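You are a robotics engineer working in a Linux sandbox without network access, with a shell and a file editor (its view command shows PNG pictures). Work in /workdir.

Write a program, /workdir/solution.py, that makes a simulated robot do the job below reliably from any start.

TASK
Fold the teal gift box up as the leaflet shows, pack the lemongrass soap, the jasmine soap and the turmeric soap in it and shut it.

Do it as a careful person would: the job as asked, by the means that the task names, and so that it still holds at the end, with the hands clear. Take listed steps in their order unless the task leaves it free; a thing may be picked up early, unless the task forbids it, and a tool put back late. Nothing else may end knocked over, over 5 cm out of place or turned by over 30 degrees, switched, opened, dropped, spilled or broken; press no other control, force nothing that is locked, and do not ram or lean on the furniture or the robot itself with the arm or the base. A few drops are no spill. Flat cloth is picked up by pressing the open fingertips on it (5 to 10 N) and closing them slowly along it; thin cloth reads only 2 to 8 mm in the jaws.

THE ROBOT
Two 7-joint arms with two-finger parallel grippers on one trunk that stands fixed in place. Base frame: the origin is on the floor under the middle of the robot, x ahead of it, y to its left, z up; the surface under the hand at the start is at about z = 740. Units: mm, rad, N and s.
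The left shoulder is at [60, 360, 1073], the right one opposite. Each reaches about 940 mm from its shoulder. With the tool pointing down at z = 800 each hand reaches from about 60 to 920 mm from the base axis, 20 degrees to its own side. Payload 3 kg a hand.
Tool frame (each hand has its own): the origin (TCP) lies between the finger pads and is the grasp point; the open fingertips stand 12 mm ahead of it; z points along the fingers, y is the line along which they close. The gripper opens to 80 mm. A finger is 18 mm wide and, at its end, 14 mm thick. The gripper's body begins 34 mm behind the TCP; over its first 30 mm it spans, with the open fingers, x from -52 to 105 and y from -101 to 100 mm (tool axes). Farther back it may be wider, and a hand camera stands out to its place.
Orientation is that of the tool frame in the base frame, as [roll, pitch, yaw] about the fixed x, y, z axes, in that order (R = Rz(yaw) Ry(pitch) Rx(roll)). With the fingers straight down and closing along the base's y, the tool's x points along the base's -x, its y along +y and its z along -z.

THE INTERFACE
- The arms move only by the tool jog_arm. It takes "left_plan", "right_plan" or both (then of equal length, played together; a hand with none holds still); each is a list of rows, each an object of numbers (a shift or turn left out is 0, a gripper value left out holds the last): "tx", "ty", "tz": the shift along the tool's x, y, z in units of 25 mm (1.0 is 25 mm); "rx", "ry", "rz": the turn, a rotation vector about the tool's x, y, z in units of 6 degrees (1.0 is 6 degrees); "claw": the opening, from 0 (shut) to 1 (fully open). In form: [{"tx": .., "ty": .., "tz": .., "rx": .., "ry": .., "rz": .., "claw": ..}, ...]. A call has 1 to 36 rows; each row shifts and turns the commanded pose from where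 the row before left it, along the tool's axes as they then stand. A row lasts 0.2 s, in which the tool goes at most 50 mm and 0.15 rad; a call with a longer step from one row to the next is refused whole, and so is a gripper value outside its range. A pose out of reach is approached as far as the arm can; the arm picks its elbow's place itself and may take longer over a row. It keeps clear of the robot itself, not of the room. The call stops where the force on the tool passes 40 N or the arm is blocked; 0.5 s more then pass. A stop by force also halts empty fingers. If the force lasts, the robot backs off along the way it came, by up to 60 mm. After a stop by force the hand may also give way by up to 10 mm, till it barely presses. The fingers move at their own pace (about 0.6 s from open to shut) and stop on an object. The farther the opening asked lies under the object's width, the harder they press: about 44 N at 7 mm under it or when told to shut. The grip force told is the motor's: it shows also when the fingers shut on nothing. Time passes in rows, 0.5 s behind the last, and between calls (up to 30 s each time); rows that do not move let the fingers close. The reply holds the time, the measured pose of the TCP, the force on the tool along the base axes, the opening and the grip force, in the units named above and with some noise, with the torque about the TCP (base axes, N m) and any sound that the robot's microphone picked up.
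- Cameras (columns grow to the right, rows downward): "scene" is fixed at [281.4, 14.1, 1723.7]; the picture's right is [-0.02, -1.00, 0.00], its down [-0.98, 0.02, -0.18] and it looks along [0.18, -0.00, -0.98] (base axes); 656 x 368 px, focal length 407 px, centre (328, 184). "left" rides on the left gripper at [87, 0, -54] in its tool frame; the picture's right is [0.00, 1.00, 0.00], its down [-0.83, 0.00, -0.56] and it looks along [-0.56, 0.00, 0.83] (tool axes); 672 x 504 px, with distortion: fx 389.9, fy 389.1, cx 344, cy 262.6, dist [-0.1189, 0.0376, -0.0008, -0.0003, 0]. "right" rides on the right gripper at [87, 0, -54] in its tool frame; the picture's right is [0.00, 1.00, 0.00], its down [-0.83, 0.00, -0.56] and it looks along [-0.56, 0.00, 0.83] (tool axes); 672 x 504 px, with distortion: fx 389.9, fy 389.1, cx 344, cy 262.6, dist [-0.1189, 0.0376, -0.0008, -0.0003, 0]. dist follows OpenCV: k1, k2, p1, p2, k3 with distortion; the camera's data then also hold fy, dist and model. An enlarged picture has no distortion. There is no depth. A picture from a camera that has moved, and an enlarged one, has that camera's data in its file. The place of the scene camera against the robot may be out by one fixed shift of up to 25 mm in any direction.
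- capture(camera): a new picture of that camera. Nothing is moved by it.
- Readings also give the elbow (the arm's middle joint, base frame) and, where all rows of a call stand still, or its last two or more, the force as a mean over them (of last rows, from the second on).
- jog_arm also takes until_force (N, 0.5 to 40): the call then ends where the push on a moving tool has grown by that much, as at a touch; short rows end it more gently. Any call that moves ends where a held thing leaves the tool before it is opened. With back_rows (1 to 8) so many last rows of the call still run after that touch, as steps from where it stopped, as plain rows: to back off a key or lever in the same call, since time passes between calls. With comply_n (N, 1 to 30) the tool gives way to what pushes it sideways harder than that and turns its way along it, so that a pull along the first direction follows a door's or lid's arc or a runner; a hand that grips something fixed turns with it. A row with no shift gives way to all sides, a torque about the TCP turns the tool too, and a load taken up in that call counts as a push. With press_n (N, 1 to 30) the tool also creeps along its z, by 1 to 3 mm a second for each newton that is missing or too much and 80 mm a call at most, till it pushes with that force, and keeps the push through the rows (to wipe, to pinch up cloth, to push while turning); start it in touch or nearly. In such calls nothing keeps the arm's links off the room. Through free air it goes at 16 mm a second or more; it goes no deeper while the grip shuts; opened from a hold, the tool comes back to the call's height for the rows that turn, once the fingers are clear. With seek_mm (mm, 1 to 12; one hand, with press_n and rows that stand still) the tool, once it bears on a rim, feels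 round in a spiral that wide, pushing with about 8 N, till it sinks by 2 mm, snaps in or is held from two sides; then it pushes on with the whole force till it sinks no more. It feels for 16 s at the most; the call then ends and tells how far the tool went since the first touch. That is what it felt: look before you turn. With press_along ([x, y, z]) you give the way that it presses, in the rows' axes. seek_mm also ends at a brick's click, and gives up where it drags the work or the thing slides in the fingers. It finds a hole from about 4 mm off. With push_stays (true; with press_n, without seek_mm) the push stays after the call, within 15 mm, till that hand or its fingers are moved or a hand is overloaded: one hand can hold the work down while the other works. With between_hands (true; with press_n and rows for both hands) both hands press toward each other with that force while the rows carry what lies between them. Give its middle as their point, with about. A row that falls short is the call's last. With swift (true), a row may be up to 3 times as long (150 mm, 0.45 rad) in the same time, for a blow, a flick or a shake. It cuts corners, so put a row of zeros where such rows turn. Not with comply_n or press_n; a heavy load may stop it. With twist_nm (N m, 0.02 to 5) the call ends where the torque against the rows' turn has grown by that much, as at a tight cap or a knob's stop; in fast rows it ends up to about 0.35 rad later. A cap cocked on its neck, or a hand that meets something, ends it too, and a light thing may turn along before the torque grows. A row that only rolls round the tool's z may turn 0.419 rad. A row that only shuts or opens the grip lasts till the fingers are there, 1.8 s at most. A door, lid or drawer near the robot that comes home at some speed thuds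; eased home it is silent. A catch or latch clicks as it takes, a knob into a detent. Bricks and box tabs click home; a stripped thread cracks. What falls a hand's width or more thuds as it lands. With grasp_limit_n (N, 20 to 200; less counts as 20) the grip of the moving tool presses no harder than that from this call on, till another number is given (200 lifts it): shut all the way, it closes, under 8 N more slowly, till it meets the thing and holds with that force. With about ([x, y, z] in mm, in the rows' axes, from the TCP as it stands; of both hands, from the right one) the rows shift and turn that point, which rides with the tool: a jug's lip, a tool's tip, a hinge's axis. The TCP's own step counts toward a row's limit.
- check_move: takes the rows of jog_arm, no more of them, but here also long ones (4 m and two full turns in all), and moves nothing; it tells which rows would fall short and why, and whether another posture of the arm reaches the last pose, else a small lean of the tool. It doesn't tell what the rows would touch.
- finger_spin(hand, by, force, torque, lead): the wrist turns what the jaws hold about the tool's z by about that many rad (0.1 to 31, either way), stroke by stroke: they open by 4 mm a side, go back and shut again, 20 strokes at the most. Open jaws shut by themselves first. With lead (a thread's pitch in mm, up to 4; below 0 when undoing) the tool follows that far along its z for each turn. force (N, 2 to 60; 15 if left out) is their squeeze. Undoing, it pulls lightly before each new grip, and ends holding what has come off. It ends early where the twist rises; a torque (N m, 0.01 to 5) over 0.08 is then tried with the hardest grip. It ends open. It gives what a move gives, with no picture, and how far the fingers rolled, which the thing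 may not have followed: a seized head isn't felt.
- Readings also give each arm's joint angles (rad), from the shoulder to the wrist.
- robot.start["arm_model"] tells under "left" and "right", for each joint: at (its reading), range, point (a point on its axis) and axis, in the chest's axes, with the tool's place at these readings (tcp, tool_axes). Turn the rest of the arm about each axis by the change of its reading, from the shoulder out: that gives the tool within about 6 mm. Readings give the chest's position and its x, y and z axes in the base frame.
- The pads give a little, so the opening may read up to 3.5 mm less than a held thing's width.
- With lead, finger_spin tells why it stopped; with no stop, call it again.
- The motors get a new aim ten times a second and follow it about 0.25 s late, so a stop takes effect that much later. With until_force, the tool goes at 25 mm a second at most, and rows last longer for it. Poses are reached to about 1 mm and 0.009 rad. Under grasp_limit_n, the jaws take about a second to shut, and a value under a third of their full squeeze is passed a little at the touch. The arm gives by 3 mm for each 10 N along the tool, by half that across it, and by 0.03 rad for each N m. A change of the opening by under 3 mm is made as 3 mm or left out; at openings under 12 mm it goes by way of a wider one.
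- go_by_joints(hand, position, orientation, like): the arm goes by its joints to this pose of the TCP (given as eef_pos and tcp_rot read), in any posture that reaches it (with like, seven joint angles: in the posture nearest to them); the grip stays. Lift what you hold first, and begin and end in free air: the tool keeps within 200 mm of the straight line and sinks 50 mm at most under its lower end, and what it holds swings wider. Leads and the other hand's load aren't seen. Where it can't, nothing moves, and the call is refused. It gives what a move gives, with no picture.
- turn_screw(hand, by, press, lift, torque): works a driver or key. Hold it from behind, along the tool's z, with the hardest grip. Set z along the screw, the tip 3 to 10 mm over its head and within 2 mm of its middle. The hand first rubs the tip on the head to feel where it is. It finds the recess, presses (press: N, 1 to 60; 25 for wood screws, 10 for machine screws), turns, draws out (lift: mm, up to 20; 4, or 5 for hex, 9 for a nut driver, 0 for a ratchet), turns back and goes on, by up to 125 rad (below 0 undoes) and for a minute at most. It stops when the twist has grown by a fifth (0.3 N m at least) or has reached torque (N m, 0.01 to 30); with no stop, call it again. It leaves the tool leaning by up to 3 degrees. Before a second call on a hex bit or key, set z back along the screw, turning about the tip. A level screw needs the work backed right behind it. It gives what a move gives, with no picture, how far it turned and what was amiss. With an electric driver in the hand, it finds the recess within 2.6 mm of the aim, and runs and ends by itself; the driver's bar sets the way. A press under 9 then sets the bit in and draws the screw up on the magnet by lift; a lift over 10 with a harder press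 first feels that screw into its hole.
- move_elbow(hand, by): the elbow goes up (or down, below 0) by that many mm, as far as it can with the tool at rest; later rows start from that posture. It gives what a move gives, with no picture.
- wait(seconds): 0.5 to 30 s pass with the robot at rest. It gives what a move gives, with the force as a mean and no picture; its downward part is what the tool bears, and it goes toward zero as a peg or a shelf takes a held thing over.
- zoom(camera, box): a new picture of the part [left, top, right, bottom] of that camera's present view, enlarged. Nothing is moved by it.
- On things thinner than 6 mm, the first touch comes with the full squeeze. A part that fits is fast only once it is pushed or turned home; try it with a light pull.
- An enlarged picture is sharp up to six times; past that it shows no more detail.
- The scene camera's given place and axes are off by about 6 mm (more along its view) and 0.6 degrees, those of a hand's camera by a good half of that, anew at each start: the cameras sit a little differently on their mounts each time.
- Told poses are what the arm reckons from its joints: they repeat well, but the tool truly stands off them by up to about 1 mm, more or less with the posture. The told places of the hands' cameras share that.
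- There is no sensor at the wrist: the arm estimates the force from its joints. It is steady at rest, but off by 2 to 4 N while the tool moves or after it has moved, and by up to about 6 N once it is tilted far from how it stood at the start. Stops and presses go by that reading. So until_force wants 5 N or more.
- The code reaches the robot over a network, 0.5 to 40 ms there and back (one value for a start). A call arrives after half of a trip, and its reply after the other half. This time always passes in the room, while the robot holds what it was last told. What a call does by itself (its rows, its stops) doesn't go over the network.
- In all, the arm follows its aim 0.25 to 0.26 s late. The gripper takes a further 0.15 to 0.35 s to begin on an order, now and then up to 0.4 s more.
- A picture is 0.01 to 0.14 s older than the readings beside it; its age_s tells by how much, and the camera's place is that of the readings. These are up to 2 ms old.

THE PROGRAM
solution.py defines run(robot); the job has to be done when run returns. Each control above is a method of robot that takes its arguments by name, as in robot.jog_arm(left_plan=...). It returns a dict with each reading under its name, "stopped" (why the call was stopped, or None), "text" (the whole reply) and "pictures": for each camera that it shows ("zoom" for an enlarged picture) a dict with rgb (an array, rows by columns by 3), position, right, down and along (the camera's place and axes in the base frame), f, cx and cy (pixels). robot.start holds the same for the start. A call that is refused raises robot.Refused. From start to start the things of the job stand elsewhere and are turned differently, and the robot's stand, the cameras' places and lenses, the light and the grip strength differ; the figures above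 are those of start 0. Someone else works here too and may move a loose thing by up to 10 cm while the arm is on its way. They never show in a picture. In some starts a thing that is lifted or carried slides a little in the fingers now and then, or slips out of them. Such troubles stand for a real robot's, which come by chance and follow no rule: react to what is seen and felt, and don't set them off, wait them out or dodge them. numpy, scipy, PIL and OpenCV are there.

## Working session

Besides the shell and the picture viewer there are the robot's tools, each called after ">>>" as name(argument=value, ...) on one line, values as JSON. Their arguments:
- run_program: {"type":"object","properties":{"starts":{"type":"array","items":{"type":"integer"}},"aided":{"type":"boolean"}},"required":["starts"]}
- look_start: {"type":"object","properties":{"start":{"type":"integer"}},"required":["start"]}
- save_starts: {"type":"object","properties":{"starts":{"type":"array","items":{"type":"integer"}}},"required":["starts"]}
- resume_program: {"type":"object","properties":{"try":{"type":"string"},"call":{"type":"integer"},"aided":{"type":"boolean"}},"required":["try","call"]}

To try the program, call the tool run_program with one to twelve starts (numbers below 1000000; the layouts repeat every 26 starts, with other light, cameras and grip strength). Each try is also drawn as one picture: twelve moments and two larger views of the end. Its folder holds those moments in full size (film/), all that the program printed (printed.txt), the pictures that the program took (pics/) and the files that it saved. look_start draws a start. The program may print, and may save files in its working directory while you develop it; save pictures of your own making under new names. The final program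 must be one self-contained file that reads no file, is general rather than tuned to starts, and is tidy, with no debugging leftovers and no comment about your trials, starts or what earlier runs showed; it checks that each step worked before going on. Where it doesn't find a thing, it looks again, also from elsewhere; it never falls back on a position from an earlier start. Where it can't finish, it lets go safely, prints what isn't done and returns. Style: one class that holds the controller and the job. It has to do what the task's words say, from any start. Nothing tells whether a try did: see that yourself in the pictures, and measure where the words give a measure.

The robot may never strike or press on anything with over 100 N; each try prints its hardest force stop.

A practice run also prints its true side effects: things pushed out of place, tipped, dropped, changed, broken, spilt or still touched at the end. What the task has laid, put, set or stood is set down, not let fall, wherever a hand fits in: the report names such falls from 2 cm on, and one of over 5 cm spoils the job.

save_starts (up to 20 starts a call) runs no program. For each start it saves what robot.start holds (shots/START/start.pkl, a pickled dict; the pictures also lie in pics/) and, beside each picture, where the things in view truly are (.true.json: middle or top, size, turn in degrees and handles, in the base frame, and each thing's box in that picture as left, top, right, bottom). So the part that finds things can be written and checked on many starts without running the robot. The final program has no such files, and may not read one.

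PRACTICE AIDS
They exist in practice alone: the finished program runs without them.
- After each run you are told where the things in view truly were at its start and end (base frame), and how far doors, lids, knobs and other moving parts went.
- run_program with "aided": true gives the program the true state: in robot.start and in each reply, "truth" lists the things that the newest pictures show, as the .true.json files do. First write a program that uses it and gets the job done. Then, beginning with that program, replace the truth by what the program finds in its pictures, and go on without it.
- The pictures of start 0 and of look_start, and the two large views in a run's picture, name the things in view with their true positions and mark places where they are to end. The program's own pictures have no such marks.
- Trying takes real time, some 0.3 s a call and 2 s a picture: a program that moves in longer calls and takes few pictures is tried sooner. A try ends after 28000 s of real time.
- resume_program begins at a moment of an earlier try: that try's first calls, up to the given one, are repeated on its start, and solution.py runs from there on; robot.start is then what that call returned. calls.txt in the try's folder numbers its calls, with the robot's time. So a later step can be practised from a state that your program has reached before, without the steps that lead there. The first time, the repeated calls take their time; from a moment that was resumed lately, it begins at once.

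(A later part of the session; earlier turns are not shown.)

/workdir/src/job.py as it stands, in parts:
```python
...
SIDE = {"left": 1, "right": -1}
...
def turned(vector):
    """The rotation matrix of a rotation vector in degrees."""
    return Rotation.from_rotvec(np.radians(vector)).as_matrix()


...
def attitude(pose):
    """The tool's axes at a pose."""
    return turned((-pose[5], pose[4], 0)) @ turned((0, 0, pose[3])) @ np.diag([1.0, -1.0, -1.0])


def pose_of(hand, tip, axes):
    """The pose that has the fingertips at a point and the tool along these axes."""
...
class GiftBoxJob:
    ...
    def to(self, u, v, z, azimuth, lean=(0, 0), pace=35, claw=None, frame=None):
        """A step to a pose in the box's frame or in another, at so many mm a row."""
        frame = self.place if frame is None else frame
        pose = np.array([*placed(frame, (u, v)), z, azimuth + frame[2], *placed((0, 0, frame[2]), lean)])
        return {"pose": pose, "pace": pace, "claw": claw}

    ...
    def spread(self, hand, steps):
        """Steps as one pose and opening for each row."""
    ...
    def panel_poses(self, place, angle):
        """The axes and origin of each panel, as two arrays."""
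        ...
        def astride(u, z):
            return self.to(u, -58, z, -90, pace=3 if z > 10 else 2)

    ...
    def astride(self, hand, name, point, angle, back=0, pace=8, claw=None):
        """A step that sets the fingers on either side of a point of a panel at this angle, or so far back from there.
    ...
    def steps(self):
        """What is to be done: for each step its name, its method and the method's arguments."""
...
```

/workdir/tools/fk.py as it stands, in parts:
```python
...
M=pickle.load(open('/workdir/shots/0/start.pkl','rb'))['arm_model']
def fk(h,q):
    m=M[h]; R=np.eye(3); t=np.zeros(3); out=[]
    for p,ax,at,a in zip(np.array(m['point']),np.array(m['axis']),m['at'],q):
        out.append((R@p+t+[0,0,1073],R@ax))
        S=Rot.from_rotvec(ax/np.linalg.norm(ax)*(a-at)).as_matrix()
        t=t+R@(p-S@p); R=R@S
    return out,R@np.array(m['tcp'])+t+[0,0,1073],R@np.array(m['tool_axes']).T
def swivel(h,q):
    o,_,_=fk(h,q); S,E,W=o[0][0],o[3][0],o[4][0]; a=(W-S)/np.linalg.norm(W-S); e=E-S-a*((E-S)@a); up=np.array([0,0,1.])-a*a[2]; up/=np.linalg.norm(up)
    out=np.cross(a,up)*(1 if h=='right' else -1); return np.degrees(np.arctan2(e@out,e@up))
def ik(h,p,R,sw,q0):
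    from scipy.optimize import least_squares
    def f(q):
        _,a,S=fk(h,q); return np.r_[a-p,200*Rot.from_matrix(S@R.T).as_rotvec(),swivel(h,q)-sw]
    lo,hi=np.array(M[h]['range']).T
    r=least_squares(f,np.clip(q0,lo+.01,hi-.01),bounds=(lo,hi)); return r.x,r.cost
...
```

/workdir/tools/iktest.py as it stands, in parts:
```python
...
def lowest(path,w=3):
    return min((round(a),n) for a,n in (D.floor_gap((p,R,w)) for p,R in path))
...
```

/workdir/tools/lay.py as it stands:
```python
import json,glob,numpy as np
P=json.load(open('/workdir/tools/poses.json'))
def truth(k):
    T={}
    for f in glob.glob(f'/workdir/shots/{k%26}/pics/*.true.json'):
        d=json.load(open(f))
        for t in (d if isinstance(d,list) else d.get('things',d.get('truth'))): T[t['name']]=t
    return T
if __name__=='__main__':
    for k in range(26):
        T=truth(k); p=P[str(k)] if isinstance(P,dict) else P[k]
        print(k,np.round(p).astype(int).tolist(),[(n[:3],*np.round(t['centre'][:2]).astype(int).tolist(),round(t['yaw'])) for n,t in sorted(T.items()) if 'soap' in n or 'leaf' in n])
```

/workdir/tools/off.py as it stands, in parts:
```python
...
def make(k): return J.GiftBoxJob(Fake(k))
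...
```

```bash
cd /workdir && head -75 runs/089_start127/log.txt | cut -c1-230
```

```text
=== 8 fold the back wall (call 239)
240 532s stand_back:306<fold_back:1143 R[30.9 -125.2 270.9]a-90 F[-1 -0 0] w80/0 s42y559 err[-0.4 -0.3 0.1] RBE85 RS90 LBE85 LS89 LFE90 FW89 WT88 IW90 RFE90
241 534s set_elbow:287<stand_back:308 L[30.6 125.4 180.4]a90 F[-1 0 0] w80/0 s35y516 R[30.5 -125.6 270.0]a-90 F[-2 2 2] w80/0 s-0y424 err[-0.4 -0.3 0.1] 
242 537s stand_back:309<fold_back:1143 R[206.2 -260.3 400.0]a-90 F[-3 3 -1] w80/0 s3y378 err[-0.4 -0.3 0.1] 
243 538s rise:232<set_elbow:275 L[30.0 125.0 270.1]a90 F[-0 -0 -2] w80/0 s42y559 err[-0.4 -0.3 0.1] 
244 541s set_elbow:287<fold_back:1144 L[30.2 125.3 269.7]a90 F[-1 -1 1] w80/0 s-0y424 R[205.9 -260.0 400.0]a-90 F[-1 3 -1] w80/0 s3y378 err[-0.4 -0.3 0.1] 
245 542s approach:237<fold_back:1145 L[-59.2 0.4 170.0]a90 F[-0 1 1] w27/0 s-3y331 err[-0.5 -0.3 0.1] 
246 544s approach:242<fold_back:1145 L[-58.5 0.1 89.3]a90 F[-1 -1 1] w27/0 s1y270 err[-0.5 -0.3 0.1] 
   fit [247, 248] True [(116, 118), (179, 182)] [292.1 -0.1 0.0] err[-0.5 0.2 -0.1] sp[0.0 -1.2] RFE90/90
249 548s fold_back:1148<crease:1212 L[-58.2 0.5 22.1]a90 F[-1 -1 1] w9/28 s2y213 err[-0.6 0.1 -0.0] IW92
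250 554s fold_back:1149<crease:1212 L[76.8 0.0 122.2]a90 F[-1 2 6] w9/28 s28y277 err[-55.7 -0.2 0.3] t91 LID2 RBE89 BW88 LBE89 WT87
251 574s fold_back:1150<crease:1212 L[76.6 -0.3 121.4]a90 F[-1 2 6] w9/28 s28y277 R[207.3 -259.8 400.0]a-90 F[-0 2 0] w80/0 s3y378 err[-55.5 -0.2 0.3] t91 
252 581s fold_back:1153<crease:1212 L[-58.3 0.1 89.3]a90 F[0 -0 -1] w26/0 s3y267 err[-0.2 0.8 0.0] LID-0 RBE86 BW44 LBE85 WT86
253 584s approach:237<stand_by:299 R[29.5 -124.8 180.4]a-90 F[0 1 1] w80/0 s0y352 err[-0.2 0.8 0.0] 
254 586s rise:232<set_elbow:275 R[30.3 -125.4 270.9]a-90 F[-1 1 -1] w80/0 s1y389 err[-0.2 0.8 0.0] 
255 590s set_elbow:287<stand_by:300 L[-58.4 -0.1 89.2]a90 F[-0 1 -1] w26/0 s3y267 R[30.5 -124.8 270.6]a-90 F[-0 3 -2] w80/0 s47y549 err[-0.2 0.8 0.0] 
256 591s stand_by:302<settle:968 R[30.1 -125.5 180.2]a-90 F[-1 2 0] w80/0 s42y521 err[-0.2 0.8 0.0] 
257 594s approach:237<stand_by:299 L[29.7 125.2 179.6]a90 F[-1 -2 -1] w80/0 s-2y342 err[-0.1 0.7 0.0] 
258 596s rise:232<set_elbow:275 L[30.4 125.3 269.8]a90 F[0 -2 -1] w80/0 s-3y371 err[-0.2 0.8 0.0] 
259 600s set_elbow:287<stand_by:300 L[29.8 124.9 270.3]a90 F[1 0 -1] w80/0 s47y551 R[30.3 -125.5 180.5]a-90 F[-3 1 -0] w80/0 s42y521 err[-0.2 0.8 0.0] 
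260 601s stand_by:302<settle:968 L[29.5 125.6 179.8]a90 F[-0 -0 1] w80/0 s42y523 err[-0.1 0.7 0.0] 
   fit [261, 262] True [(90, 105), (265, 330)] [353.5 -2.2 0.2] err[-0.6 -1.5 0.2] sp[0.4 -1.7] RFE90/90
   read BW 45/44.5
   fit [261, 262] True [(161, 167), (257, 276)] [353.3 -1.4 0.1] err[-0.9 -0.7 0.2] sp[0.4 -1.1] BW45/44
=== 9 fold the left wing (call 262)
263 604s approach:237<hold:990 R[-4.6 -34.3 110.2]a-135 F[-1 2 1] w60/0 s19y369 err[-0.9 -0.6 0.1] 
264 606s approach:242<hold:990 R[-4.7 -34.7 75.1]a-135 F[-2 1 4] w60/0 s20y354 err[-0.9 -0.6 0.1] 
   fit [265, 266] True [(112, 116), (150, 174)] [353.3 -1.5 0.1] err[-0.9 -0.7 0.1] sp[0.5 -0.7] BW44/44
267 612s land:249<hold:992 R[-4.2 -34.7 3.4]a-135 F[-1 -3 24] w60/0 s23y331 err[0.1 -0.7 0.1] 
268 615s approach:237<twist:1175 L[169.8 136.4 209.8]a110 F[-2 1 1] w36/0 s76y600 err[0.1 -0.9 -0.0] 
269 617s approach:242<twist:1175 L[169.6 136.8 106.0]a110 F[-2 2 2] w36/0 s75y592 err[0.1 -1.1 -0.0] 
270 620s twist:1176<fold_wing:1190 L[147.3 105.2 84.7]a110 F[0 1 1] w3/28 s76y585 err[0.1 -1.1 -0.0] 
271 626s twist:1177<fold_wing:1190 L[138.9 90.8 94.0]a187 F[-2 0 -4] w3/28 s17y342 err[-0.1 -1.3 -0.1] LW100
272 630s twist:1178<fold_wing:1190 L[138.9 90.8 94.0]a187 F[-2 0 -3] w3/28 s17y342 R[-4.1 -34.2 3.4]a-135 F[-0 -1 23] w60/0 s23y331 err[-0.1 -1.3 -0.1] 
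273 635s twist:1179<fold_wing:1190 L[147.9 123.4 136.6]a151 F[-1 -1 -2] w30/0 s42y518 err[-0.7 -1.3 0.1] LW51
274 638s fold_wing:1191<crease:1212 L[141.9 144.7 87.2]a110 F[-1 1 0] w22/0 s74y604 err[-0.7 -1.3 0.1] LID-2
275 640s fold_wing:1194<crease:1212 L[143.2 110.3 87.4]a110 F[-2 3 3] w22/0 s74y587 err[-0.7 -1.3 0.1] LW68
276 642s fold_wing:1195<crease:1212 L[142.4 100.3 87.1]a110 F[-2 4 0] w22/0 s75y583 err[-0.7 -1.3 0.1] LW87
277 643s fold_wing:1196<crease:1212 L[145.3 93.4 87.9]a110 F[0 10 2] w22/1 s75y579 err[-1.7 -0.1 1.4] BW42 LW95
278 645s fold_wing:1197<crease:1212 L[147.9 84.3 88.6]a111 F[2 15 4] w22/0 s75y573 err[-3.3 2.2 3.6] LW97
279 646s fold_wing:1198<crease:1212 L[144.5 82.1 87.5]a110 F[-1 11 0] w10/1 s75y573 err[-4.3 3.4 4.4] LID-1 BW47 LW100
280 655s fold_wing:1199<crease:1212 L[144.3 81.3 87.6]a110 F[-1 10 0] w10/1 s75y572 R[-2.4 -37.1 3.4]a-136 F[2 -7 26] w59/0 s23y332 err[-4.4 3.1 4.6] 
281 660s fold_wing:1200<crease:1212 L[142.2 148.8 86.9]a110 F[-2 -0 1] w24/0 s73y606 err[-2.7 2.4 3.8] BW42 LW58
282 664s approach:237<stand_by:299 L[30.8 124.2 180.5]a90 F[0 -0 -0] w79/0 s38y507 err[-2.4 2.2 3.4] 
283 668s approach:237<stand_by:299 R[29.8 -125.3 180.8]a-90 F[-1 3 -1] w80/0 s41y522 err[0.1 2.0 3.2] 
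   fit [284, 285] True [(186, 216), (232, 253)] [352.2 -4.9 -2.9] err[-0.9 -1.5 0.1] sp[0.3 -0.9] BW42/42
   read LW 78/58.4
   fit [284, 285] True [(193, 214), (235, 254)] [352.2 -4.7 -3.0] err[-0.8 -1.3 0.0] sp[0.3 -0.9] LW76/58
286 671s approach:237<hold:990 R[-5.3 -34.6 110.8]a-138 F[-2 1 1] w60/0 s16y356 err[-0.9 -1.4 0.0] 
287 673s approach:242<hold:990 R[-5.0 -34.6 75.9]a-138 F[-2 0 2] w60/0 s17y343 err[-0.9 -1.4 0.0] 
   fit [288, 289] True [(128, 151), (119, 147)] [352.6 -4.3 -3.1] err[-0.6 -0.9 -0.0] sp[0.7 -0.6] LW77/58
290 678s land:249<hold:992 R[-4.2 -34.9 3.4]a-138 F[-1 -1 22] w60/0 s21y321 err[-0.2 -1.1 -0.2] 
291 682s approach:237<fold_wing:1193 L[146.1 144.3 210.5]a108 F[-3 2 2] w22/0 s73y592 err[-0.2 -1.1 -0.2] 
292 684s approach:242<fold_wing:1193 L[145.7 144.1 82.7]a108 F[-1 1 4] w22/0 s72y582 err[-0.2 -1.3 -0.2] 
293 686s fold_wing:1194<crease:1212 L[146.3 109.9 83.7]a108 F[-1 5 2] w22/0 s73y565 err[-0.0 -1.4 -0.3] LW71
294 688s fold_wing:1195<crease:1212 L[146.1 99.6 83.2]a108 F[-2 7 2] w22/0 s73y560 err[-0.0 -1.4 -0.3] BW40 LW91
295 689s fold_wing:1196<crease:1212 L[149.2 93.3 83.9]a109 F[1 13 4] w23/0 s74y557 err[-1.7 0.0 1.2] LW95
296 691s fold_wing:1197<crease:1212 L[151.1 83.2 84.6]a109 F[5 14 5] w23/0 s74y551 err[-3.1 2.6 3.8] LW97
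297 692s fold_wing:1198<crease:1212 L[148.0 81.2 82.3]a108 F[1 10 3] w6/1 s74y550 err[-4.0 3.8 4.8] BW46
298 701s fold_wing:1199<crease:1212 L[147.8 80.6 82.4]a108 F[1 9 3] w6/1 s74y550 R[-2.5 -37.2 3.4]a-139 F[2 -7 25] w59/0 s21y323 err[-4.5 4.0 5.1] 
299 706s fold_wing:1200<crease:1212 L[146.0 148.9 82.5]a108 F[-1 -1 2] w24/0 s72y584 err[-2.8 2.8 4.0] BW40 LW59
300 710s approach:237<stand_by:299 L[24.3 125.0 180.2]a90 F[1 -0 -2] w80/0 s37y501 err[-2.8 2.6 4.0] 
301 714s approach:237<stand_by:299 R[37.1 -122.9 181.3]a-90 F[1 3 0] w80/0 s42y523 err[-0.3 1.6 3.7] 
   fit [302, 303] True [(196, 225), (214, 231)] [351.6 -7.7 -6.6] err[-0.9 -1.9 0.2] sp[0.1 -1.1] LW88/59
   read LW 75/58.6
   fit [302, 303] True [(178, 199), (218, 229)] [351.6 -7.4 -6.6] err[-0.9 -1.6 0.2] sp[0.0 -1.1] LW72/59
304 717s approach:237<hold:990 R[-4.0 -35.1 111.1]a-142 F[-1 2 0] w60/0 s15y354 err[-0.8 -1.5 0.1] 
305 718s approach:242<hold:990 R[-4.7 -34.5 75.9]a-141 F[-2 2 1] w60/0 s17y341 err[-0.8 -1.5 0.1] 
   fit [306, 307] True [(106, 117), (105, 115)] [351.9 -7.1 -6.7] err[-0.6 -1.2 -0.0] sp[0.4 -0.7] LW71/59
308 724s land:249<hold:992 R[-4.4 -35.2 3.3]a-142 F[-2 -1 23] w60/0 s20y319 err[-0.0 -1.1 -0.2] 
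309 727s approach:237<fold_wing:1193 L[149.2 143.2 210.1]a105 F[-3 2 -0] w22/0 s72y570 err[-0.0 -1.1 -0.2] 
310 729s approach:242<fold_wing:1193 L[149.0 143.0 79.9]a105 F[-1 2 3] w22/0 s71y557 err[-0.0 -1.1 -0.2] 
311 732s fold_wing:1194<crease:1212 L[149.1 108.7 80.6]a105 F[-1 3 3] w22/1 s72y541 err[-0.0 -1.1 -0.2] BW39 LW73
312 733s fold_wing:1195<crease:1212 L[149.2 98.9 80.8]a105 F[-1 6 0] w22/0 s72y536 err[-0.0 -1.1 -0.2] LW92
313 735s fold_wing:1196<crease:1212 L[151.9 92.5 81.6]a106 F[2 11 3] w22/0 s72y532 err[-1.2 0.3 1.1] LW95
```

View /workdir/runs/089_start127/film.png

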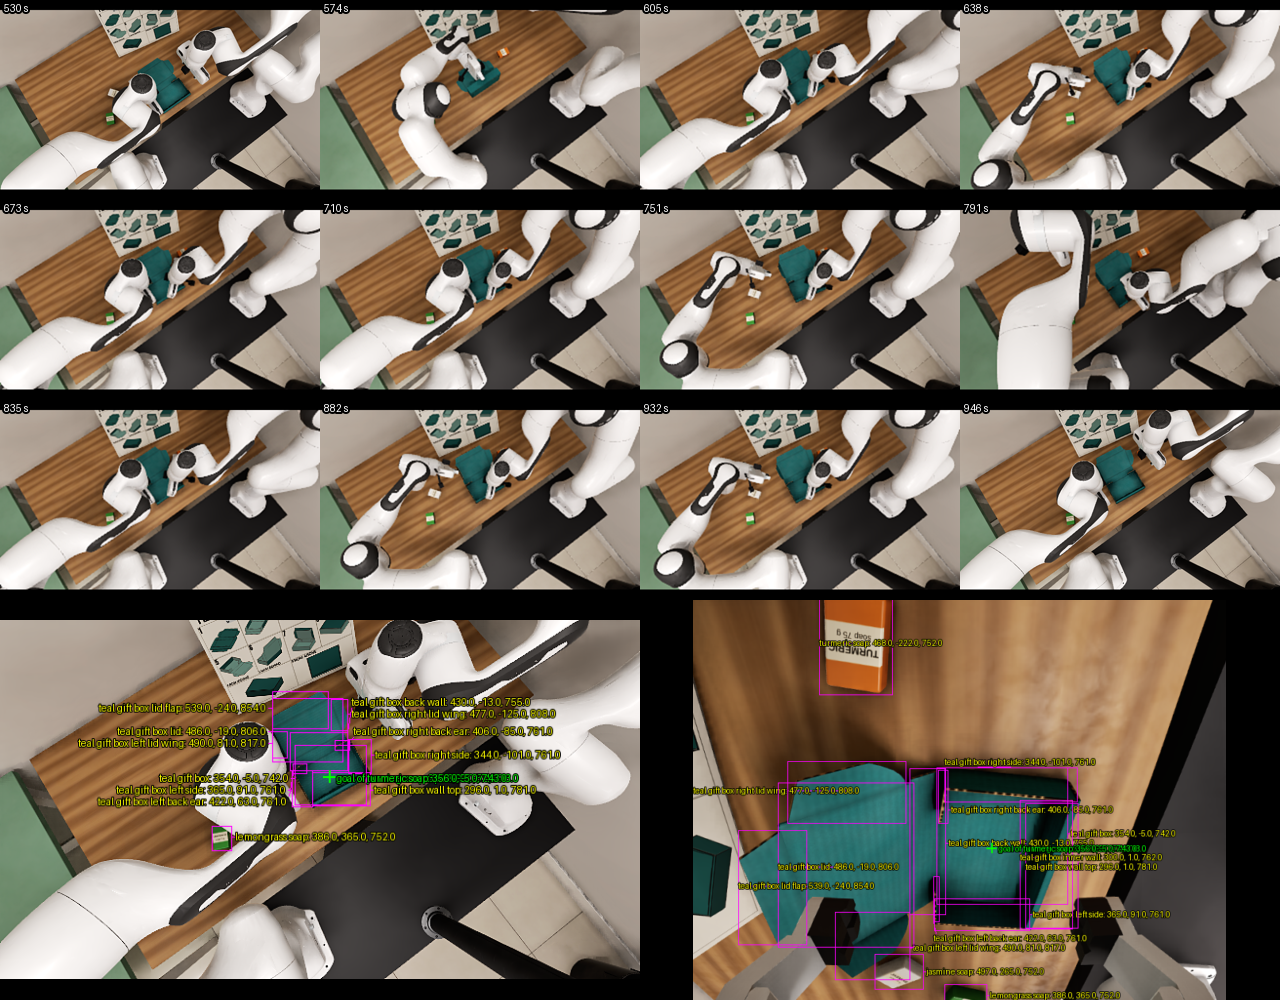

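```bash
cd /workdir && cat tools/iktest.py && cat tools/off.py && cat tools/dry.py && for r in runs/085_start*; do grep -o "y[0-9]\{3\} " $r/log.txt | sort | tail -1; done; grep -h -i "elbow\|link\|forearm" runs/0[4-8]*/log.txt | grep -i "stop\|!!" | cut -c1-400 | head -8
```

```text
from off import *
import fk as FK, dev as D
from scipy.spatial.transform import Rotation as Rot
from scipy.optimize import least_squares
lo,hi=np.array(FK.M['left']['range']).T
def track(h,path,sw):
    """path: list of (tip, R); returns the worst joint margin, joint, worst miss, lowest elbow"""
    lo,hi=np.array(FK.M[h]['range']).T
    best=None
    p,R=path[0]; tcp=p-12.4*R[:,2]+(0,0,740)
    for q7 in (-3,-1.5,0,1.5):
        q0=np.array(FK.M[h]['at'],float); q0[6]=q7
        q,c=FK.ik(h,tcp,R,sw,q0)
        if best is None or c<best[1]-1e-3: best=(q,c)
    q=best[0]; worst=(9,0); miss=0; sws=[]
    for p,R in path:
        tcp=p-12.4*R[:,2]+(0,0,740); q0=q
        def f(x):
            _,a,S=FK.fk(h,x); m=np.minimum(x-lo,hi-x)
            return np.r_[a-tcp,200*Rot.from_matrix(S@R.T).as_rotvec(),0.5*(x-q0),3*np.maximum(0.25-m,0)]
        r=least_squares(f,np.clip(q,lo+.001,hi-.001),bounds=(lo,hi)); q=r.x; miss=max(miss,np.linalg.norm(r.fun[:6]))
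        m=np.minimum(q-lo,hi-q); worst=min(worst,(round(m.min(),2),int(m.argmin())+1)); sws.append(round(FK.swivel(h,q)))
    return worst,round(miss,1),(sws[0],sws[-1]),q.round(1)
def lowest(path,w=3):
    return min((round(a),n) for a,n in (D.floor_gap((p,R,w)) for p,R in path))
if __name__=='__main__':
  for tau,cam in ((0,1),(15,1),(30,1),(30,-1),(45,-1)):
    for xc in (300,400,465):
      for sw in (0,45):
        path=[]
        for phi in range(0,91,10):
            T=Rot.from_euler('y',phi,degrees=True).as_matrix()
            R=T@Rot.from_euler('x',-tau,degrees=True).as_matrix()@J.attitude([0,0,0,90*cam,0,0])
            path.append((T@[-120.5,55,26.5]+(xc,0,1.5),R))
        print(tau,cam,xc,sw,track('left',path,sw),lowest(path))
"""offline harness: a GiftBoxJob without robot, fed with pickled views"""
import sys,pickle,numpy as np,cv2,importlib.util,time
sys.path.insert(0,'/workdir/tools'); sys.path.insert(0,'/workdir/src')
import job as J
from lay import truth,P
class Fake:
    Refused=RuntimeError
    def __init__(s,k): s.start=pickle.load(open(f'/workdir/shots/{k%26}/start.pkl','rb'))
def make(k): return J.GiftBoxJob(Fake(k))
def views(j,recs):
    out=[]
    for v,pose,w in recs:
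        v=dict(v); j.sort_pixels(v,pose,w); out.append(v)
    return out
PAL=np.uint8([(60,110,160),(140,140,0),(255,255,255),(0,200,0),(0,128,255),(30,30,30),(128,0,128)])
def kindimg(k): return PAL[k]
def draw(j,v,place=None,angle=None,scale=1):
    im=cv2.resize(v['rgb'][...,::-1].copy(),None,fx=scale,fy=scale,interpolation=cv2.INTER_CUBIC)
    place=j.place if place is None else place; angle=j.angle if angle is None else angle
    for (n,c),ax,o in zip(j.corners.items(),*j.panel_poses(place,angle)):
        p=(j.project(v,c[len(c)//2:]@ax.T+o)+.5)*scale-.5; cv2.polylines(im,[np.int32(p*16)],True,(0,0,255),1,cv2.LINE_AA,4)
    return im
import os,glob
from PIL import Image
def load(j,run,ns):
    """views number ns of a run; each has ['rec']=(tp,ang,soap,place,angle,creased,mount)"""
    alln=sorted(int(f[:-4]) for f in os.listdir(f'/workdir/runs/{run}/views')); pics=sorted(p for p in glob.glob(f'/workdir/runs/{run}/pics/*.png') if not os.path.basename(p).startswith('000'))
    pics=pics[len(pics)-len(alln):]
    out=[]
    for n in ns:
        v,pose,w,*rec=pickle.load(open(f'/workdir/runs/{run}/views/{n}.pkl','rb'))
        v['rgb']=np.array(Image.open(pics[alln.index(n)]).convert('RGB')); j.sort_pixels(v,pose,w); v['rec']=rec; out.append(v)
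    return out
def nums(run): return sorted(int(f[:-4]) for f in os.listdir(f'/workdir/runs/{run}/views'))
def err(j,tp): return np.r_[J.within(tp,j.place[:2]),J.wrap(j.place[2]-tp[2])].round(1)
"""dry run: ideal arms, no vision; checks row limits and hand clearance"""
from off import *
import dev as D
from scipy.spatial.transform import Rotation as Rot
class Dry(Fake):
    Refused=type('Refused',(Exception,),{})
    def __init__(s,k):
        super().__init__(k); s.r=dict(s.start,stopped=None,text='heard: click, click'); s.worst={}; s.rows=0; s.calls=0
    def jog_arm(s,**kw):
        P={h:kw[h+'_plan'] for h in J.SIDE if h+'_plan' in kw}; n=len(next(iter(P.values()))); assert 1<=n<=36 and all(len(p)==n for p in P.values()); s.rows+=n; s.calls+=1
        f=sys._getframe(1)
        while f.f_code.co_name in('move','go','approach','rise','land','carry','together','lift_edge','hold'): f=f.f_back
        tag=f'{f.f_code.co_name}:{f.f_lineno}'
        for i in range(n):
            S=[]
            for h in J.SIDE:
                R=Rot.from_euler('xyz',s.r[h+'_tcp_rot']).as_matrix(); p=np.array(s.r[h+'_eef_pos'],float)
                if h in P:
                    d=P[h][i]; t=25*np.array([d.get(k,0) for k in('tx','ty','tz')]); w=np.radians(6*np.array([d.get(k,0) for k in('rx','ry','rz')]))
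                    assert np.linalg.norm(t)<=50 and np.linalg.norm(w)<=.15,(tag,t,w)
                    p=p+R@t; R=R@Rot.from_rotvec(w).as_matrix(); s.r[h+'_eef_pos']=p; s.r[h+'_tcp_rot']=Rot.from_matrix(R).as_euler('xyz')
                    if 'claw' in d:
                        s.r[h+'_grip_width']=80*d['claw']; s.r[h+'_grasp_force']=0
                        if d['claw']==0 and tag.startswith('push_tabs'): s.r[h+'_grip_width']=9
                        if d['claw']==0 and tag.startswith('grasp'): s.r[h+'_grip_width']=f.f_locals['span']; s.r[h+'_grasp_force']=20
                S.append((p+12.4*R[:,2]-[0,0,740],R,s.r[h+'_grip_width']))
            if np.linalg.norm(S[0][0]-S[1][0])<300:
                g=D.hand_gap(*S)
                if g[0]<s.worst.get(tag,(12,))[0]: s.worst[tag]=(round(g[0]),g[1])
        return dict(s.r)
    def wait(s,seconds): return dict(s.r)
    def go_by_joints(s,**k): return dict(s.r)
k=int(sys.argv[1]); R=Dry(k); G=J.GiftBoxJob
G.look=lambda s,h:None; G.fit_box=lambda s,*a,**k:True; G.cluttered=lambda s,v:False; G.find_soap=lambda s,*a:True; G.set_elbow=lambda *a:0; G.find_table=lambda *a:0; G.find_box=lambda *a:True; G.lies_packed=lambda *a:True
def rc(s,v,S): s.creased+=[n for n in S[0] if n not in s.creased]
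G.read_creases=rc
j=G(R); j.place=np.array(P[str(k)] if isinstance(P,dict) else P[k],float); j.front_edge=float(sys.argv[2]); ys=np.arange(-620,621,4.); j.far_edge=(ys,np.where(abs(ys)<210,j.front_edge+460,950))
for n,t in truth(k).items():
    if 'soap' in n: j.soaps[n.split()[0]]=np.array([*t['centre'][:2],t['yaw']-90.])
j.on_edge=dict.fromkeys(j.soaps,len(sys.argv)>3)
for n in ('put_aside','slide_box','drag_box'):
    def w(s,*a,f=getattr(G,n),n=n): f(s,*a); print(n,a[1] if n=='put_aside' else a[0].round(),s.soaps[a[1]].round() if n=='put_aside' else '')
    setattr(G,n,w)
j.run(); print(R.rows,R.calls,R.worst)
y532 
y589 
y501 
y501 
343 714s stand_back:283<overview:540 L[3.8 354.2 398.3]a90 F[-0 0 3] w80/0 s65 R[18.4 -354.4 397.5]a-90 F[1 -2 -0] w80/0 s58 err[-34.1 2.3 -3.9]  !! ['the right forearm leant on something, up to 76 N', 'hardest press of base, trunk or arm so far: 39 N', 'stopped in row 7 (right hand): the arm was blocked (forearm on something outside); the commanded pose is now the measured one'] STOP stopped in r
352 730s stand_back:283<overview:540 L[-1.3 360.6 399.4]a90 F[1 1 2] w80/0 s67 R[13.6 -356.0 400.4]a-90 F[1 -1 -0] w80/0 s61 err[-34.1 2.3 -3.9]  !! ['the right forearm leant on something, up to 71 N', 'hardest press of base, trunk or arm so far: 39 N', 'stopped in row 7 (right hand): the arm was blocked (forearm on something outside); the commanded pose is now the measured one'] STOP stopped in r
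353 730s let_go:299<settle:852 L[0.1 358.3 398.5]a90 F[1 -0 3] w80/0 s67 err[-34.1 2.3 -3.9]  !! ['the right forearm leant on something, up to 21 N', 'hardest press of base, trunk or arm so far: 39 N']
354 731s let_go:299<settle:852 R[12.7 -355.6 399.8]a-89 F[2 -1 -0] w80/0 s61 err[-34.1 2.3 -3.9]  !! ['the right forearm leant on something, up to 16 N', 'hardest press of base, trunk or arm so far: 39 N']
355 732s stand_back:283<overview:540 L[107.3 377.6 399.9]a90 F[-1 0 2] w80/0 s63 R[118.0 -379.4 400.3]a-90 F[0 -0 -0] w80/0 s58 err[-34.1 2.3 -3.9]  !! ['the right forearm leant on something, up to 16 N', 'hardest press of base, trunk or arm so far: 39 N']
361 746s stand_back:283<overview:540 L[7.7 347.3 400.1]a90 F[-0 0 1] w80/0 s67 R[18.1 -351.5 400.2]a-90 F[1 -1 1] w80/0 s59 err[-34.1 2.3 -3.9]  !! ['the right forearm leant on something, up to 62 N', 'hardest press of base, trunk or arm so far: 39 N', 'stopped in row 7 (right hand): the arm was blocked (forearm on something outside); the commanded pose is now the measured one'] STOP stopped in ro
370 762s stand_back:283<overview:540 L[2.4 353.3 398.3]a90 F[-1 0 3] w80/0 s70 R[14.2 -355.4 400.2]a-90 F[0 -0 0] w80/0 s59 err[-34.1 2.3 -3.9]  !! ['the right forearm leant on something, up to 50 N', 'hardest press of base, trunk or arm so far: 39 N', 'stopped in row 7 (right hand): the arm was blocked (forearm on something outside); the commanded pose is now the measured one'] STOP stopped in ro
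379 778s stand_back:283<overview:540 L[0.8 357.8 400.5]a90 F[-0 1 2] w80/0 s73 R[14.8 -354.7 400.0]a-90 F[0 -1 1] w80/0 s61 err[-34.1 2.3 -3.9]  !! ['the right forearm leant on something, up to 37 N', 'hardest press of base, trunk or arm so far: 39 N', 'stopped in row 7 (right hand): the arm was blocked (forearm on something outside); the commanded pose is now the measured one'] STOP stopped in ro
```

```bash
cd /workdir && cat tools/fk.py && cat > /tmp/ik2.py <<'EOF'
from iktest import *
j=make(0); j.angle.update({'back wall':44})
def P(hand,steps):
    j.aim[hand]=steps[0]['pose']
    return [(r['pose'][:3],J.attitude(r['pose'])) for r in j.spread(hand,steps)]
def tr(h,path,sw):
    lo,hi=np.array(FK.M[h]['range']).T
    p,R=path[0]; tcp=p-12.4*R[:,2]+(0,0,740); best=None
    for q7 in (-3,-1.5,0,1.5):
        q0=np.array(FK.M[h]['at'],float); q0[6]=q7
        q,c=FK.ik(h,tcp,R,sw,q0)
        if best is None or c<best[1]-1e-3: best=(q,c)
    q=best[0]; worst=(9,0); miss=0; sws=[]; ey=0
    for p,R in path:
        tcp=p-12.4*R[:,2]+(0,0,740); q0=q
        def f(x):
            _,a,S=FK.fk(h,x); m=np.minimum(x-lo,hi-x)
            return np.r_[a-tcp,200*Rot.from_matrix(S@R.T).as_rotvec(),0.5*(x-q0),3*np.maximum(0.25-m,0)]
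        r=least_squares(f,np.clip(q,lo+.001,hi-.001),bounds=(lo,hi)); q=r.x; miss=max(miss,np.linalg.norm(r.fun[:6]))
        m=np.minimum(q-lo,hi-q); worst=min(worst,(round(m.min(),2),int(m.argmin())+1)); sws.append(round(FK.swivel(h,q))); ey=max(ey,abs(FK.fk(h,q)[0][3][1]))
    return worst,round(miss,1),(min(sws),max(sws)),round(ey),q.round(1)
if __name__=='__main__':
 for x in (350,440,508):
  j.place=np.array([x,0,0.])
  for sw in (0,20,42):
    h='left'; s=j.to(30,125,180,90)
    tw=[j.astride(h,'left wing',(181,105,1.5),0,45)]+[j.astride(h,'left wing',(181,105,1.5),a) for a in range(0,101,10)]
    pu=[j.astride(h,'lid',(178,v,7),0) for v in (145,79)]
    fl=[j.astride(h,'flap',(229,15,1.5),0,45)]+[j.astride(h,'flap',(229,15,1.5),a) for a in range(0,106,15)]
    for n,pp in (('twist',tw),('push',pu),('flap',fl)):
        print(x,sw,n,tr(h,P(h,[s]+pp),sw),lowest(P(h,pp),22))
EOF
./py /tmp/ik2.py
```

```text
import pickle,numpy as np
from scipy.spatial.transform import Rotation as Rot
M=pickle.load(open('/workdir/shots/0/start.pkl','rb'))['arm_model']
def fk(h,q):
    m=M[h]; R=np.eye(3); t=np.zeros(3); out=[]
    for p,ax,at,a in zip(np.array(m['point']),np.array(m['axis']),m['at'],q):
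        out.append((R@p+t+[0,0,1073],R@ax))
        S=Rot.from_rotvec(ax/np.linalg.norm(ax)*(a-at)).as_matrix()
        t=t+R@(p-S@p); R=R@S
    return out,R@np.array(m['tcp'])+t+[0,0,1073],R@np.array(m['tool_axes']).T
def swivel(h,q):
    o,_,_=fk(h,q); S,E,W=o[0][0],o[3][0],o[4][0]; a=(W-S)/np.linalg.norm(W-S); e=E-S-a*((E-S)@a); up=np.array([0,0,1.])-a*a[2]; up/=np.linalg.norm(up)
    out=np.cross(a,up)*(1 if h=='right' else -1); return np.degrees(np.arctan2(e@out,e@up))
def ik(h,p,R,sw,q0):
    from scipy.optimize import least_squares
    def f(q):
        _,a,S=fk(h,q); return np.r_[a-p,200*Rot.from_matrix(S@R.T).as_rotvec(),swivel(h,q)-sw]
    lo,hi=np.array(M[h]['range']).T
    r=least_squares(f,np.clip(q0,lo+.01,hi-.01),bounds=(lo,hi)); return r.x,r.cost
if __name__=='__main__':
    for h,q in (('left',[0.276, 0.469, 0.421, 2.538, 1.061, -0.021, -1.826]),('right',[0.621, 0.23, 0.065, 2.571, -0.042, 0.342, 0.557])):
        o,p,R=fk(h,q); print(h,p.round(),swivel(h,q),[a.round().tolist() for a,b in o[3:]])
    print(M['left']['range'])
    for x in (400,500):
      for h,y in (('right',-50),('left',50)):
        q=np.array(M[h]['at'])
        for sw in (0,20,40,60):
            q,c=ik(h,np.array([x,y,760.]),np.diag([-1.,1,-1]),sw,q); o,_,_=fk(h,q); print(h,x,sw,q.round(2),round(c,3),o[3][0].round(),o[4][0].round())Traceback (most recent call last):
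  File "/tmp/ik2.py", line 31, in <module>
    print(x,sw,n,tr(h,P(h,[s]+pp),sw),lowest(P(h,pp),22))
                 ~~^^^^^^^^^^^^^^^^^^
  File "/tmp/ik2.py", line 20, in tr
    m=np.minimum(q-lo,hi-q); worst=min(worst,(round(m.min(),2),int(m.argmin())+1)); sws.append(round(FK.swivel(h,q))); ey=max(ey,abs(FK.fk(h,q)[0][3][1]))
                                                                                                                          ~~~^^^^^^^^^^^^^^^^^^^^^^^^^^^^^
ValueError: The truth value of an array with more than one element is ambiguous. Use a.any() or a.all()
```

```bash
cd /workdir && sed -i 's/\[0\]\[3\]\[1\]))/[0][3][0][1]))/' /tmp/ik2.py && ./py /tmp/ik2.py | sed 's/np.float64//g'; cat tools/dev.py | head -60
```

```text
350 0 twist (((0.32), 4), (0.0), (-13, 1), 351, array([ 1.2,  0.4, -0.6,  2.3,  0.2,  0.6,  0.6])) (25, np.str_('body'))
350 0 push (((0.32), 4), (0.0), (-6, 1), 351, array([ 0.4,  0.6, -0.1,  2. ,  1.1,  1.3, -1.7])) (27, np.str_('body'))
350 0 flap (((0.0), 5), (1.2), (-39, 1), 351, array([ 1.7,  0.7, -1. ,  2.5,  2.9,  1. , -3.6])) (38, np.str_('body'))
350 20 twist (((0.23), 1), (0.0), (20, 57), 554, array([ 2.6, -0.7, -2. ,  2.2, -0.9,  0.9,  1.3])) (25, np.str_('body'))
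350 20 push (((0.35), 4), (0.0), (20, 58), 566, array([ 2.3, -1.2, -2. ,  2.1, -0.1,  0.9, -1. ])) (27, np.str_('body'))
350 20 flap (((0.0), 6), (52.6), (20, 85), 543, array([ 2.3, -1.5, -1.9,  2.5, -0. , -0.6, -2.8])) (38, np.str_('body'))
350 42 twist (((0.24), 1), (0.0), (24, 77), 599, array([ 2.6, -0.7, -2. ,  2.2, -0.9,  0.9,  1.3])) (25, np.str_('body'))
350 42 push (((0.25), 2), (0.0), (42, 77), 610, array([ 2.2, -1.5, -1.9,  2.1, -0.5,  1. , -0.7])) (27, np.str_('body'))
350 42 flap (((0.0), 6), (52.6), (32, 85), 555, array([ 2.3, -1.5, -1.9,  2.5, -0. , -0.6, -2.8])) (38, np.str_('body'))
440 0 twist (((0.56), 4), (0.0), (-15, 3), 335, array([ 1. ,  0.5, -0.5,  2. ,  0.3,  0.7,  0.5])) (25, np.str_('body'))
440 0 push (((0.56), 4), (0.0), (0, 3), 336, array([ 0.1,  0.8,  0.1,  1.7,  0.9,  1.4, -1.5])) (27, np.str_('body'))
440 0 flap (((0.09), 5), (0.0), (-42, 9), 319, array([ 1.6,  0.9, -1. ,  2.3,  2.8,  1. , -3.5])) (38, np.str_('body'))
440 20 twist (((0.45), 2), (0.0), (12, 60), 524, array([ 0.1,  0.5,  0.4,  2. , -0.4,  0.8,  0.9])) (25, np.str_('body'))
440 20 push (((0.44), 2), (0.0), (20, 61), 538, array([-0.7,  1.3,  1.1,  1.8, -0.1,  1.1, -0.9])) (27, np.str_('body'))
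440 20 flap (((0.0), 6), (26.9), (20, 78), 502, array([-0.7,  1.5,  1.2,  2.3, -0. , -0.6, -2.6])) (38, np.str_('body'))
440 42 twist (((0.25), 2), (0.0), (21, 75), 559, array([-0.2,  0.6,  0.7,  2. , -0.6,  0.9,  1.1])) (25, np.str_('body'))
440 42 push (((0.25), 2), (0.0), (42, 75), 570, array([-0.8,  1.5,  1.2,  1.7, -0.4,  1.1, -0.8])) (27, np.str_('body'))
440 42 flap (((0.0), 6), (26.9), (31, 78), 522, array([-0.7,  1.5,  1.2,  2.3, -0. , -0.6, -2.6])) (38, np.str_('body'))
508 0 twist (((0.73), 2), (0.0), (-17, 8), 352, array([ 0.9,  0.7, -0.5,  1.8,  0.3,  0.9,  0.4])) (25, np.str_('body'))
508 0 push (((0.77), 2), (0.0), (0, 9), 354, array([ 0.1,  1. ,  0.2,  1.4,  0.8,  1.4, -1.4])) (27, np.str_('body'))
508 0 flap (((0.18), 5), (0.0), (-40, 21), 320, array([ 1.3,  0.9, -0.9,  2. ,  2.7,  1. , -3.4])) (38, np.str_('body'))
508 20 twist (((0.41), 2), (0.0), (11, 57), 480, array([ 0.2,  0.7,  0.3,  1.8, -0.4,  0.9,  0.8])) (25, np.str_('body'))
508 20 push (((0.41), 2), (0.0), (20, 57), 493, array([-0.5,  1.3,  1. ,  1.4, -0. ,  1.3, -1. ])) (27, np.str_('body'))
508 20 flap (((0.0), 6), (6.3), (20, 75), 470, array([-0.6,  1.5,  1.2,  2.1, -0. , -0.6, -2.6])) (38, np.str_('body'))
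508 42 twist (((0.25), 2), (0.0), (21, 72), 522, array([-0.1,  0.7,  0.6,  1.7, -0.6,  0.9,  0.9])) (25, np.str_('body'))
508 42 push (((0.25), 2), (0.0), (42, 72), 533, array([-0.6,  1.5,  1.2,  1.4, -0.3,  1.3, -0.8])) (27, np.str_('body'))
508 42 flap (((0.0), 6), (6.3), (36, 75), 493, array([-0.6,  1.5,  1.2,  2.1, -0. , -0.6, -2.6])) (38, np.str_('body'))
import numpy as np, os, sys, time, pickle
from scipy.spatial.transform import Rotation as Rot
import fk as FK
D=np.diag([-1.,1,-1])
def RY(a): return Rot.from_euler('y',a,degrees=True).as_matrix()
def RZ(a): return Rot.from_euler('z',a,degrees=True).as_matrix()
def RX(a): return Rot.from_euler('x',a,degrees=True).as_matrix()
def sd(a): return np.sin(np.radians(a))
def cd(a): return np.cos(np.radians(a))
TIP=12.4
SHORT={'right side':'RS','left side':'LS','right front ear':'RFE','left front ear':'LFE','right back ear':'RBE','left back ear':'LBE','front wall':'FW','wall top':'WT','inner wall':'IW','back wall':'BW','lid':'LID','right lid wing':'RW','left lid wing':'LW','lid flap':'FL'}
class Dev:
    """poses are of the fingertip middle, in the box frame (u back, v left, z over table)"""
    strict=True; carrying=False
    def __init__(s,robot):
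        s.robot=robot; s.r=robot.start; s.cmd={}; s.ang={}; s.box=None; s.soap={}
        s.sync('left'); s.sync('right'); s.note(s.r); s.fix()
    def note(s,r):
        s.seen=set()
        for t in r.get('truth',[]):
            n=t['name']
            if n=='teal gift box': s.box=t
            elif 'now' in t: s.ang[SHORT[n[14:]]]=t['now']; s.seen.add(SHORT[n[14:]])
            elif 'soap' in n: s.soap[n.split()[0]]=t
    def fix(s,o=None,yaw=None):
        s.o=np.array([*(o if o is not None else s.box['centre'][:2]),740.]); s.yaw=s.box['yaw']+90 if yaw is None else yaw; s.B=RZ(s.yaw)
    def meas(s,h):
        R=Rot.from_euler('xyz',s.r[h+'_tcp_rot']).as_matrix(); return np.array(s.r[h+'_eef_pos'],float),R
    def sync(s,h): s.cmd[h]=s.meas(h)
    def tip(s,h,cmd=False):
        p,R=s.cmd[h] if cmd else s.meas(h); return s.B.T@(p+TIP*R[:,2]-s.o)
    def ori(s,h): return s.B.T@s.cmd[h][1]
    def W(s,p,R):
        R=s.B@R; return s.o+s.B@np.array(p,float)-TIP*R[:,2],R
    def plan(s,h,wps,step,ang=0.14):
        out=[]; p0,R0=s.cmd[h]
        for w in wps:
            if isinstance(w,dict):
                out.append((p0,R0,w.get('claw'))); continue
            p1,R1=s.W(w[0],w[1]); claw=w[2] if len(w)>2 else None
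            rv=Rot.from_matrix(R0.T@R1).as_rotvec()
            n=int(max(1,np.ceil(np.linalg.norm(p1-p0)/(w[3] if len(w)>3 else step)-1e-6),np.ceil(np.linalg.norm(rv)/ang)))
            t0=p0+TIP*R0[:,2]; t1=p1+TIP*R1[:,2]
            for i in range(1,n+1):
                R=R0@Rot.from_rotvec(rv*i/n).as_matrix(); out.append((t0+(t1-t0)*i/n-TIP*R[:,2],R,claw))
            p0,R0=p1,R1
        return out
    def go(s,left=None,right=None,step=35,**kw):
        P={h:s.plan(h,w,step) for h,w in (('left',left),('right',right)) if w}
        n=max(len(p) for p in P.values())
        for h in P: P[h]+=[(P[h][-1][0],P[h][-1][1],None)]*(n-len(P[h]))
        a=-36
        while a+36<n:
            a+=36
            args={}; before=dict(s.cmd)
            for h in P:
                rows=[]; p0,R0=s.cmd[h]
                for p,R,c in P[h][a:a+36]:
                    t=R0.T@(p-p0)/25; w=np.degrees(Rot.from_matrix(R0.T@R).as_rotvec())/6
                    d={k:float(x) for k,x in zip(('tx','ty','tz','rx','ry','rz'),[*t,*w]) if abs(x)>1e-7}
```

```bash
cd /workdir && cat > /tmp/ik3.py <<'EOF'
import sys; sys.path.insert(0,'/tmp')
from ik2 import *
def astr(hand,name,point,angle,back,slant,flip):
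    poses=j.panel_poses(j.place,{**j.angle,name:angle}); axes,origin=(p[list(J.PANELS).index(name)] for p in poses)
    tool=axes@J.turned((0,0,J.SIDE[hand]*slant))@J.attitude((0,0,0,J.SIDE[hand]*90*flip,90,0))
    return {'pose':J.pose_of(hand,axes@point+origin-back*tool[:,2],tool),'pace':20,'claw':None}
for slant,flip,v in ((30,1,15),(15,1,15),(0,1,0),(60,1,40),(30,-1,15),(45,-1,15),(60,-1,40),(75,-1,55),(85,-1,60),(85,1,60)):
  for x in (350,440,508):
    j.place=np.array([x,0,0.]); h='left'; s=j.to(30,125,180,90)
    fl=[astr(h,'flap',(229,v,1.5),0,45,slant,flip)]+[astr(h,'flap',(229,v,1.5),a,0,slant,flip) for a in range(0,106,15)]
    print(slant,flip,x,tr(h,P(h,[s]+fl),0),lowest(P(h,fl),22),[round(f['pose'][3]) for f in fl[::4]])
EOF
./py /tmp/ik3.py | sed 's/np.float64//g; s/np.str_//g; s/array//'
```

```text
30 1 350 (((0.0), 2), (9.9), (-96, 3), 351, ([ 2.3,  1.7, -1.2,  2.4,  2.9,  0.8, -2.4])) (44, ('body')) [103, 90, 73]
30 1 440 (((0.0), 6), (54.4), (0, 35), 354, ([ 0.3,  0.6,  0.2,  2.3, -0. , -0.6, -1.4])) (44, ('body')) [103, 90, 73]
30 1 508 (((0.0), 4), (224.1), (-141, 175), 312, ([ 0.5,  1.7, -0.1,  0.1,  0.4,  0.6, -1.7])) (44, ('body')) [103, 90, 73]
15 1 350 (((0.0), 6), (21.5), (-59, 0), 351, ([ 2. ,  1.1, -1.1,  2.5, -0. , -0.6, -0.2])) (49, ('body')) [96, 90, 81]
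15 1 440 (((0.0), 6), (20.7), (-48, 45), 326, ([ 1.6,  1. , -1. ,  2.3, -0. , -0.6, -0.5])) (49, ('body')) [96, 90, 81]
15 1 508 (((0.0), 4), (212.9), (-153, 140), 303, ([ 0.7,  1.7, -2.1,  0.1,  1.4,  1.2, -0.7])) (49, ('body')) [96, 90, 81]
0 1 350 (((0.28), 6), (0.0), (-66, 2), 351, ([ 2.1,  1.2, -1.2,  2.5, -0.3, -0.3,  0.1])) (52, ('body')) [90, 90, 90]
0 1 440 (((0.0), 4), (205.0), (-158, 112), 319, ([ 0.9,  1.7,  0.6,  0.1, -1.6,  1.7, -0.2])) (52, ('body')) [90, 90, 90]
0 1 508 (((0.0), 4), (173.1), (-167, 119), 303, ([ 0.7,  1.7,  0.6,  0.1, -1.6,  1.4, -0.3])) (52, ('body')) [90, 90, 90]
60 1 350 (((0.14), 5), (0.0), (-46, 1), 351, ([ 1.7,  0.9, -1.1,  2.6,  2.7,  1.5, -3.5])) (32, ('body')) [118, 91, 54]
60 1 440 (((0.15), 7), (0.0), (-46, 7), 334, ([ 1.4,  1. , -1. ,  2.3,  2.6,  1.5, -3.4])) (32, ('body')) [118, 91, 54]
60 1 508 (((0.14), 7), (0.0), (-41, 18), 350, ([ 1.2,  0.9, -0.9,  2.1,  2.5,  1.4, -3.4])) (32, ('body')) [118, 91, 54]
30 -1 350 (((0.0), 5), (9.8), (-96, 0), 351, ([ 2.3,  1.7, -1.2,  2.4,  2.9,  0.8,  0.7])) (44, ('body')) [283, 270, 253]
30 -1 440 (((0.0), 5), (4.5), (-69, 0), 319, ([ 1.9,  1.3, -1.2,  2.2,  2.9,  0.8,  0.2])) (44, ('body')) [283, 270, 253]
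30 -1 508 (((0.0), 7), (18.5), (-42, 153), 303, ([ 1.5,  0.9, -1. ,  2. ,  2.8,  0.6, -0.3])) (44, ('body')) [283, 270, 253]
45 -1 350 (((0.05), 5), (0.0), (-6, 0), 351, ([ 0.8,  0.3, -0.2,  2.5,  2.8,  0.9, -1. ])) (38, ('body')) [290, 270, 244]
45 -1 440 (((0.21), 5), (0.0), (-6, 0), 319, ([ 0.7,  0.5, -0.1,  2.2,  2.7,  0.8, -0.9])) (38, ('body')) [290, 270, 244]
45 -1 508 (((0.17), 7), (0.0), (-21, 0), 303, ([ 0.9,  0.7, -0.5,  2. ,  2.6,  0.8, -0.6])) (38, ('body')) [290, 270, 244]
60 -1 350 (((0.32), 4), (0.0), (-6, 0), 351, ([ 0.6,  0.4, -0.1,  2.5,  2.4,  1.1, -0.9])) (32, ('body')) [298, 271, 234]
60 -1 440 (((0.5), 7), (0.0), (-4, 0), 319, ([ 0.4,  0.5, -0. ,  2.2,  2.3,  1. , -0.8])) (32, ('body')) [298, 271, 234]
60 -1 508 (((0.35), 7), (0.0), (-3, 2), 316, ([ 0.3,  0.6,  0.1,  2. ,  2.2,  0.9, -0.7])) (32, ('body')) [298, 271, 234]
75 -1 350 (((0.32), 4), (0.0), (-6, 1), 351, ([ 0.4,  0.5, -0.2,  2.4,  2.1,  1.4, -0.8])) (25, ('body')) [306, 271, 223]
75 -1 440 (((0.56), 4), (0.0), (-2, 1), 328, ([ 0.2,  0.6,  0. ,  2.1,  1.9,  1.3, -0.7])) (25, ('body')) [306, 271, 223]
75 -1 508 (((0.52), 7), (0.0), (-1, 5), 340, ([ 0.1,  0.7,  0.1,  1.9,  1.8,  1.2, -0.6])) (25, ('body')) [306, 271, 223]
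85 -1 350 (((0.31), 4), (0.0), (-7, 1), 351, ([ 0.4,  0.6, -0.2,  2.3,  1.9,  1.5, -0.8])) (21, ('body')) [313, 271, 215]
85 -1 440 (((0.56), 4), (0.0), (-2, 2), 340, ([ 0.2,  0.7,  0. ,  2. ,  1.8,  1.4, -0.6])) (21, ('body')) [313, 271, 215]
85 -1 508 (((0.63), 7), (0.0), (0, 6), 355, ([ 0. ,  0.8,  0.1,  1.8,  1.7,  1.3, -0.5])) (21, ('body')) [313, 271, 215]
85 1 350 (((0.15), 7), (0.0), (-62, 1), 351, ([ 1.4,  1.2, -1.1,  2.4,  2.6,  2.2, -3.4])) (21, ('body')) [133, 91, 35]
85 1 440 (((0.09), 7), (0.0), (-51, 5), 355, ([ 1.1,  1.1, -1. ,  2.1,  2.4,  2. , -3.5])) (21, ('body')) [133, 91, 35]
85 1 508 (((0.13), 7), (0.0), (0, 60), 509, ([-0.7,  1.3,  1.1,  1.8,  0.9,  0.7, -3.5])) (21, ('body')) [133, 91, 35]
```

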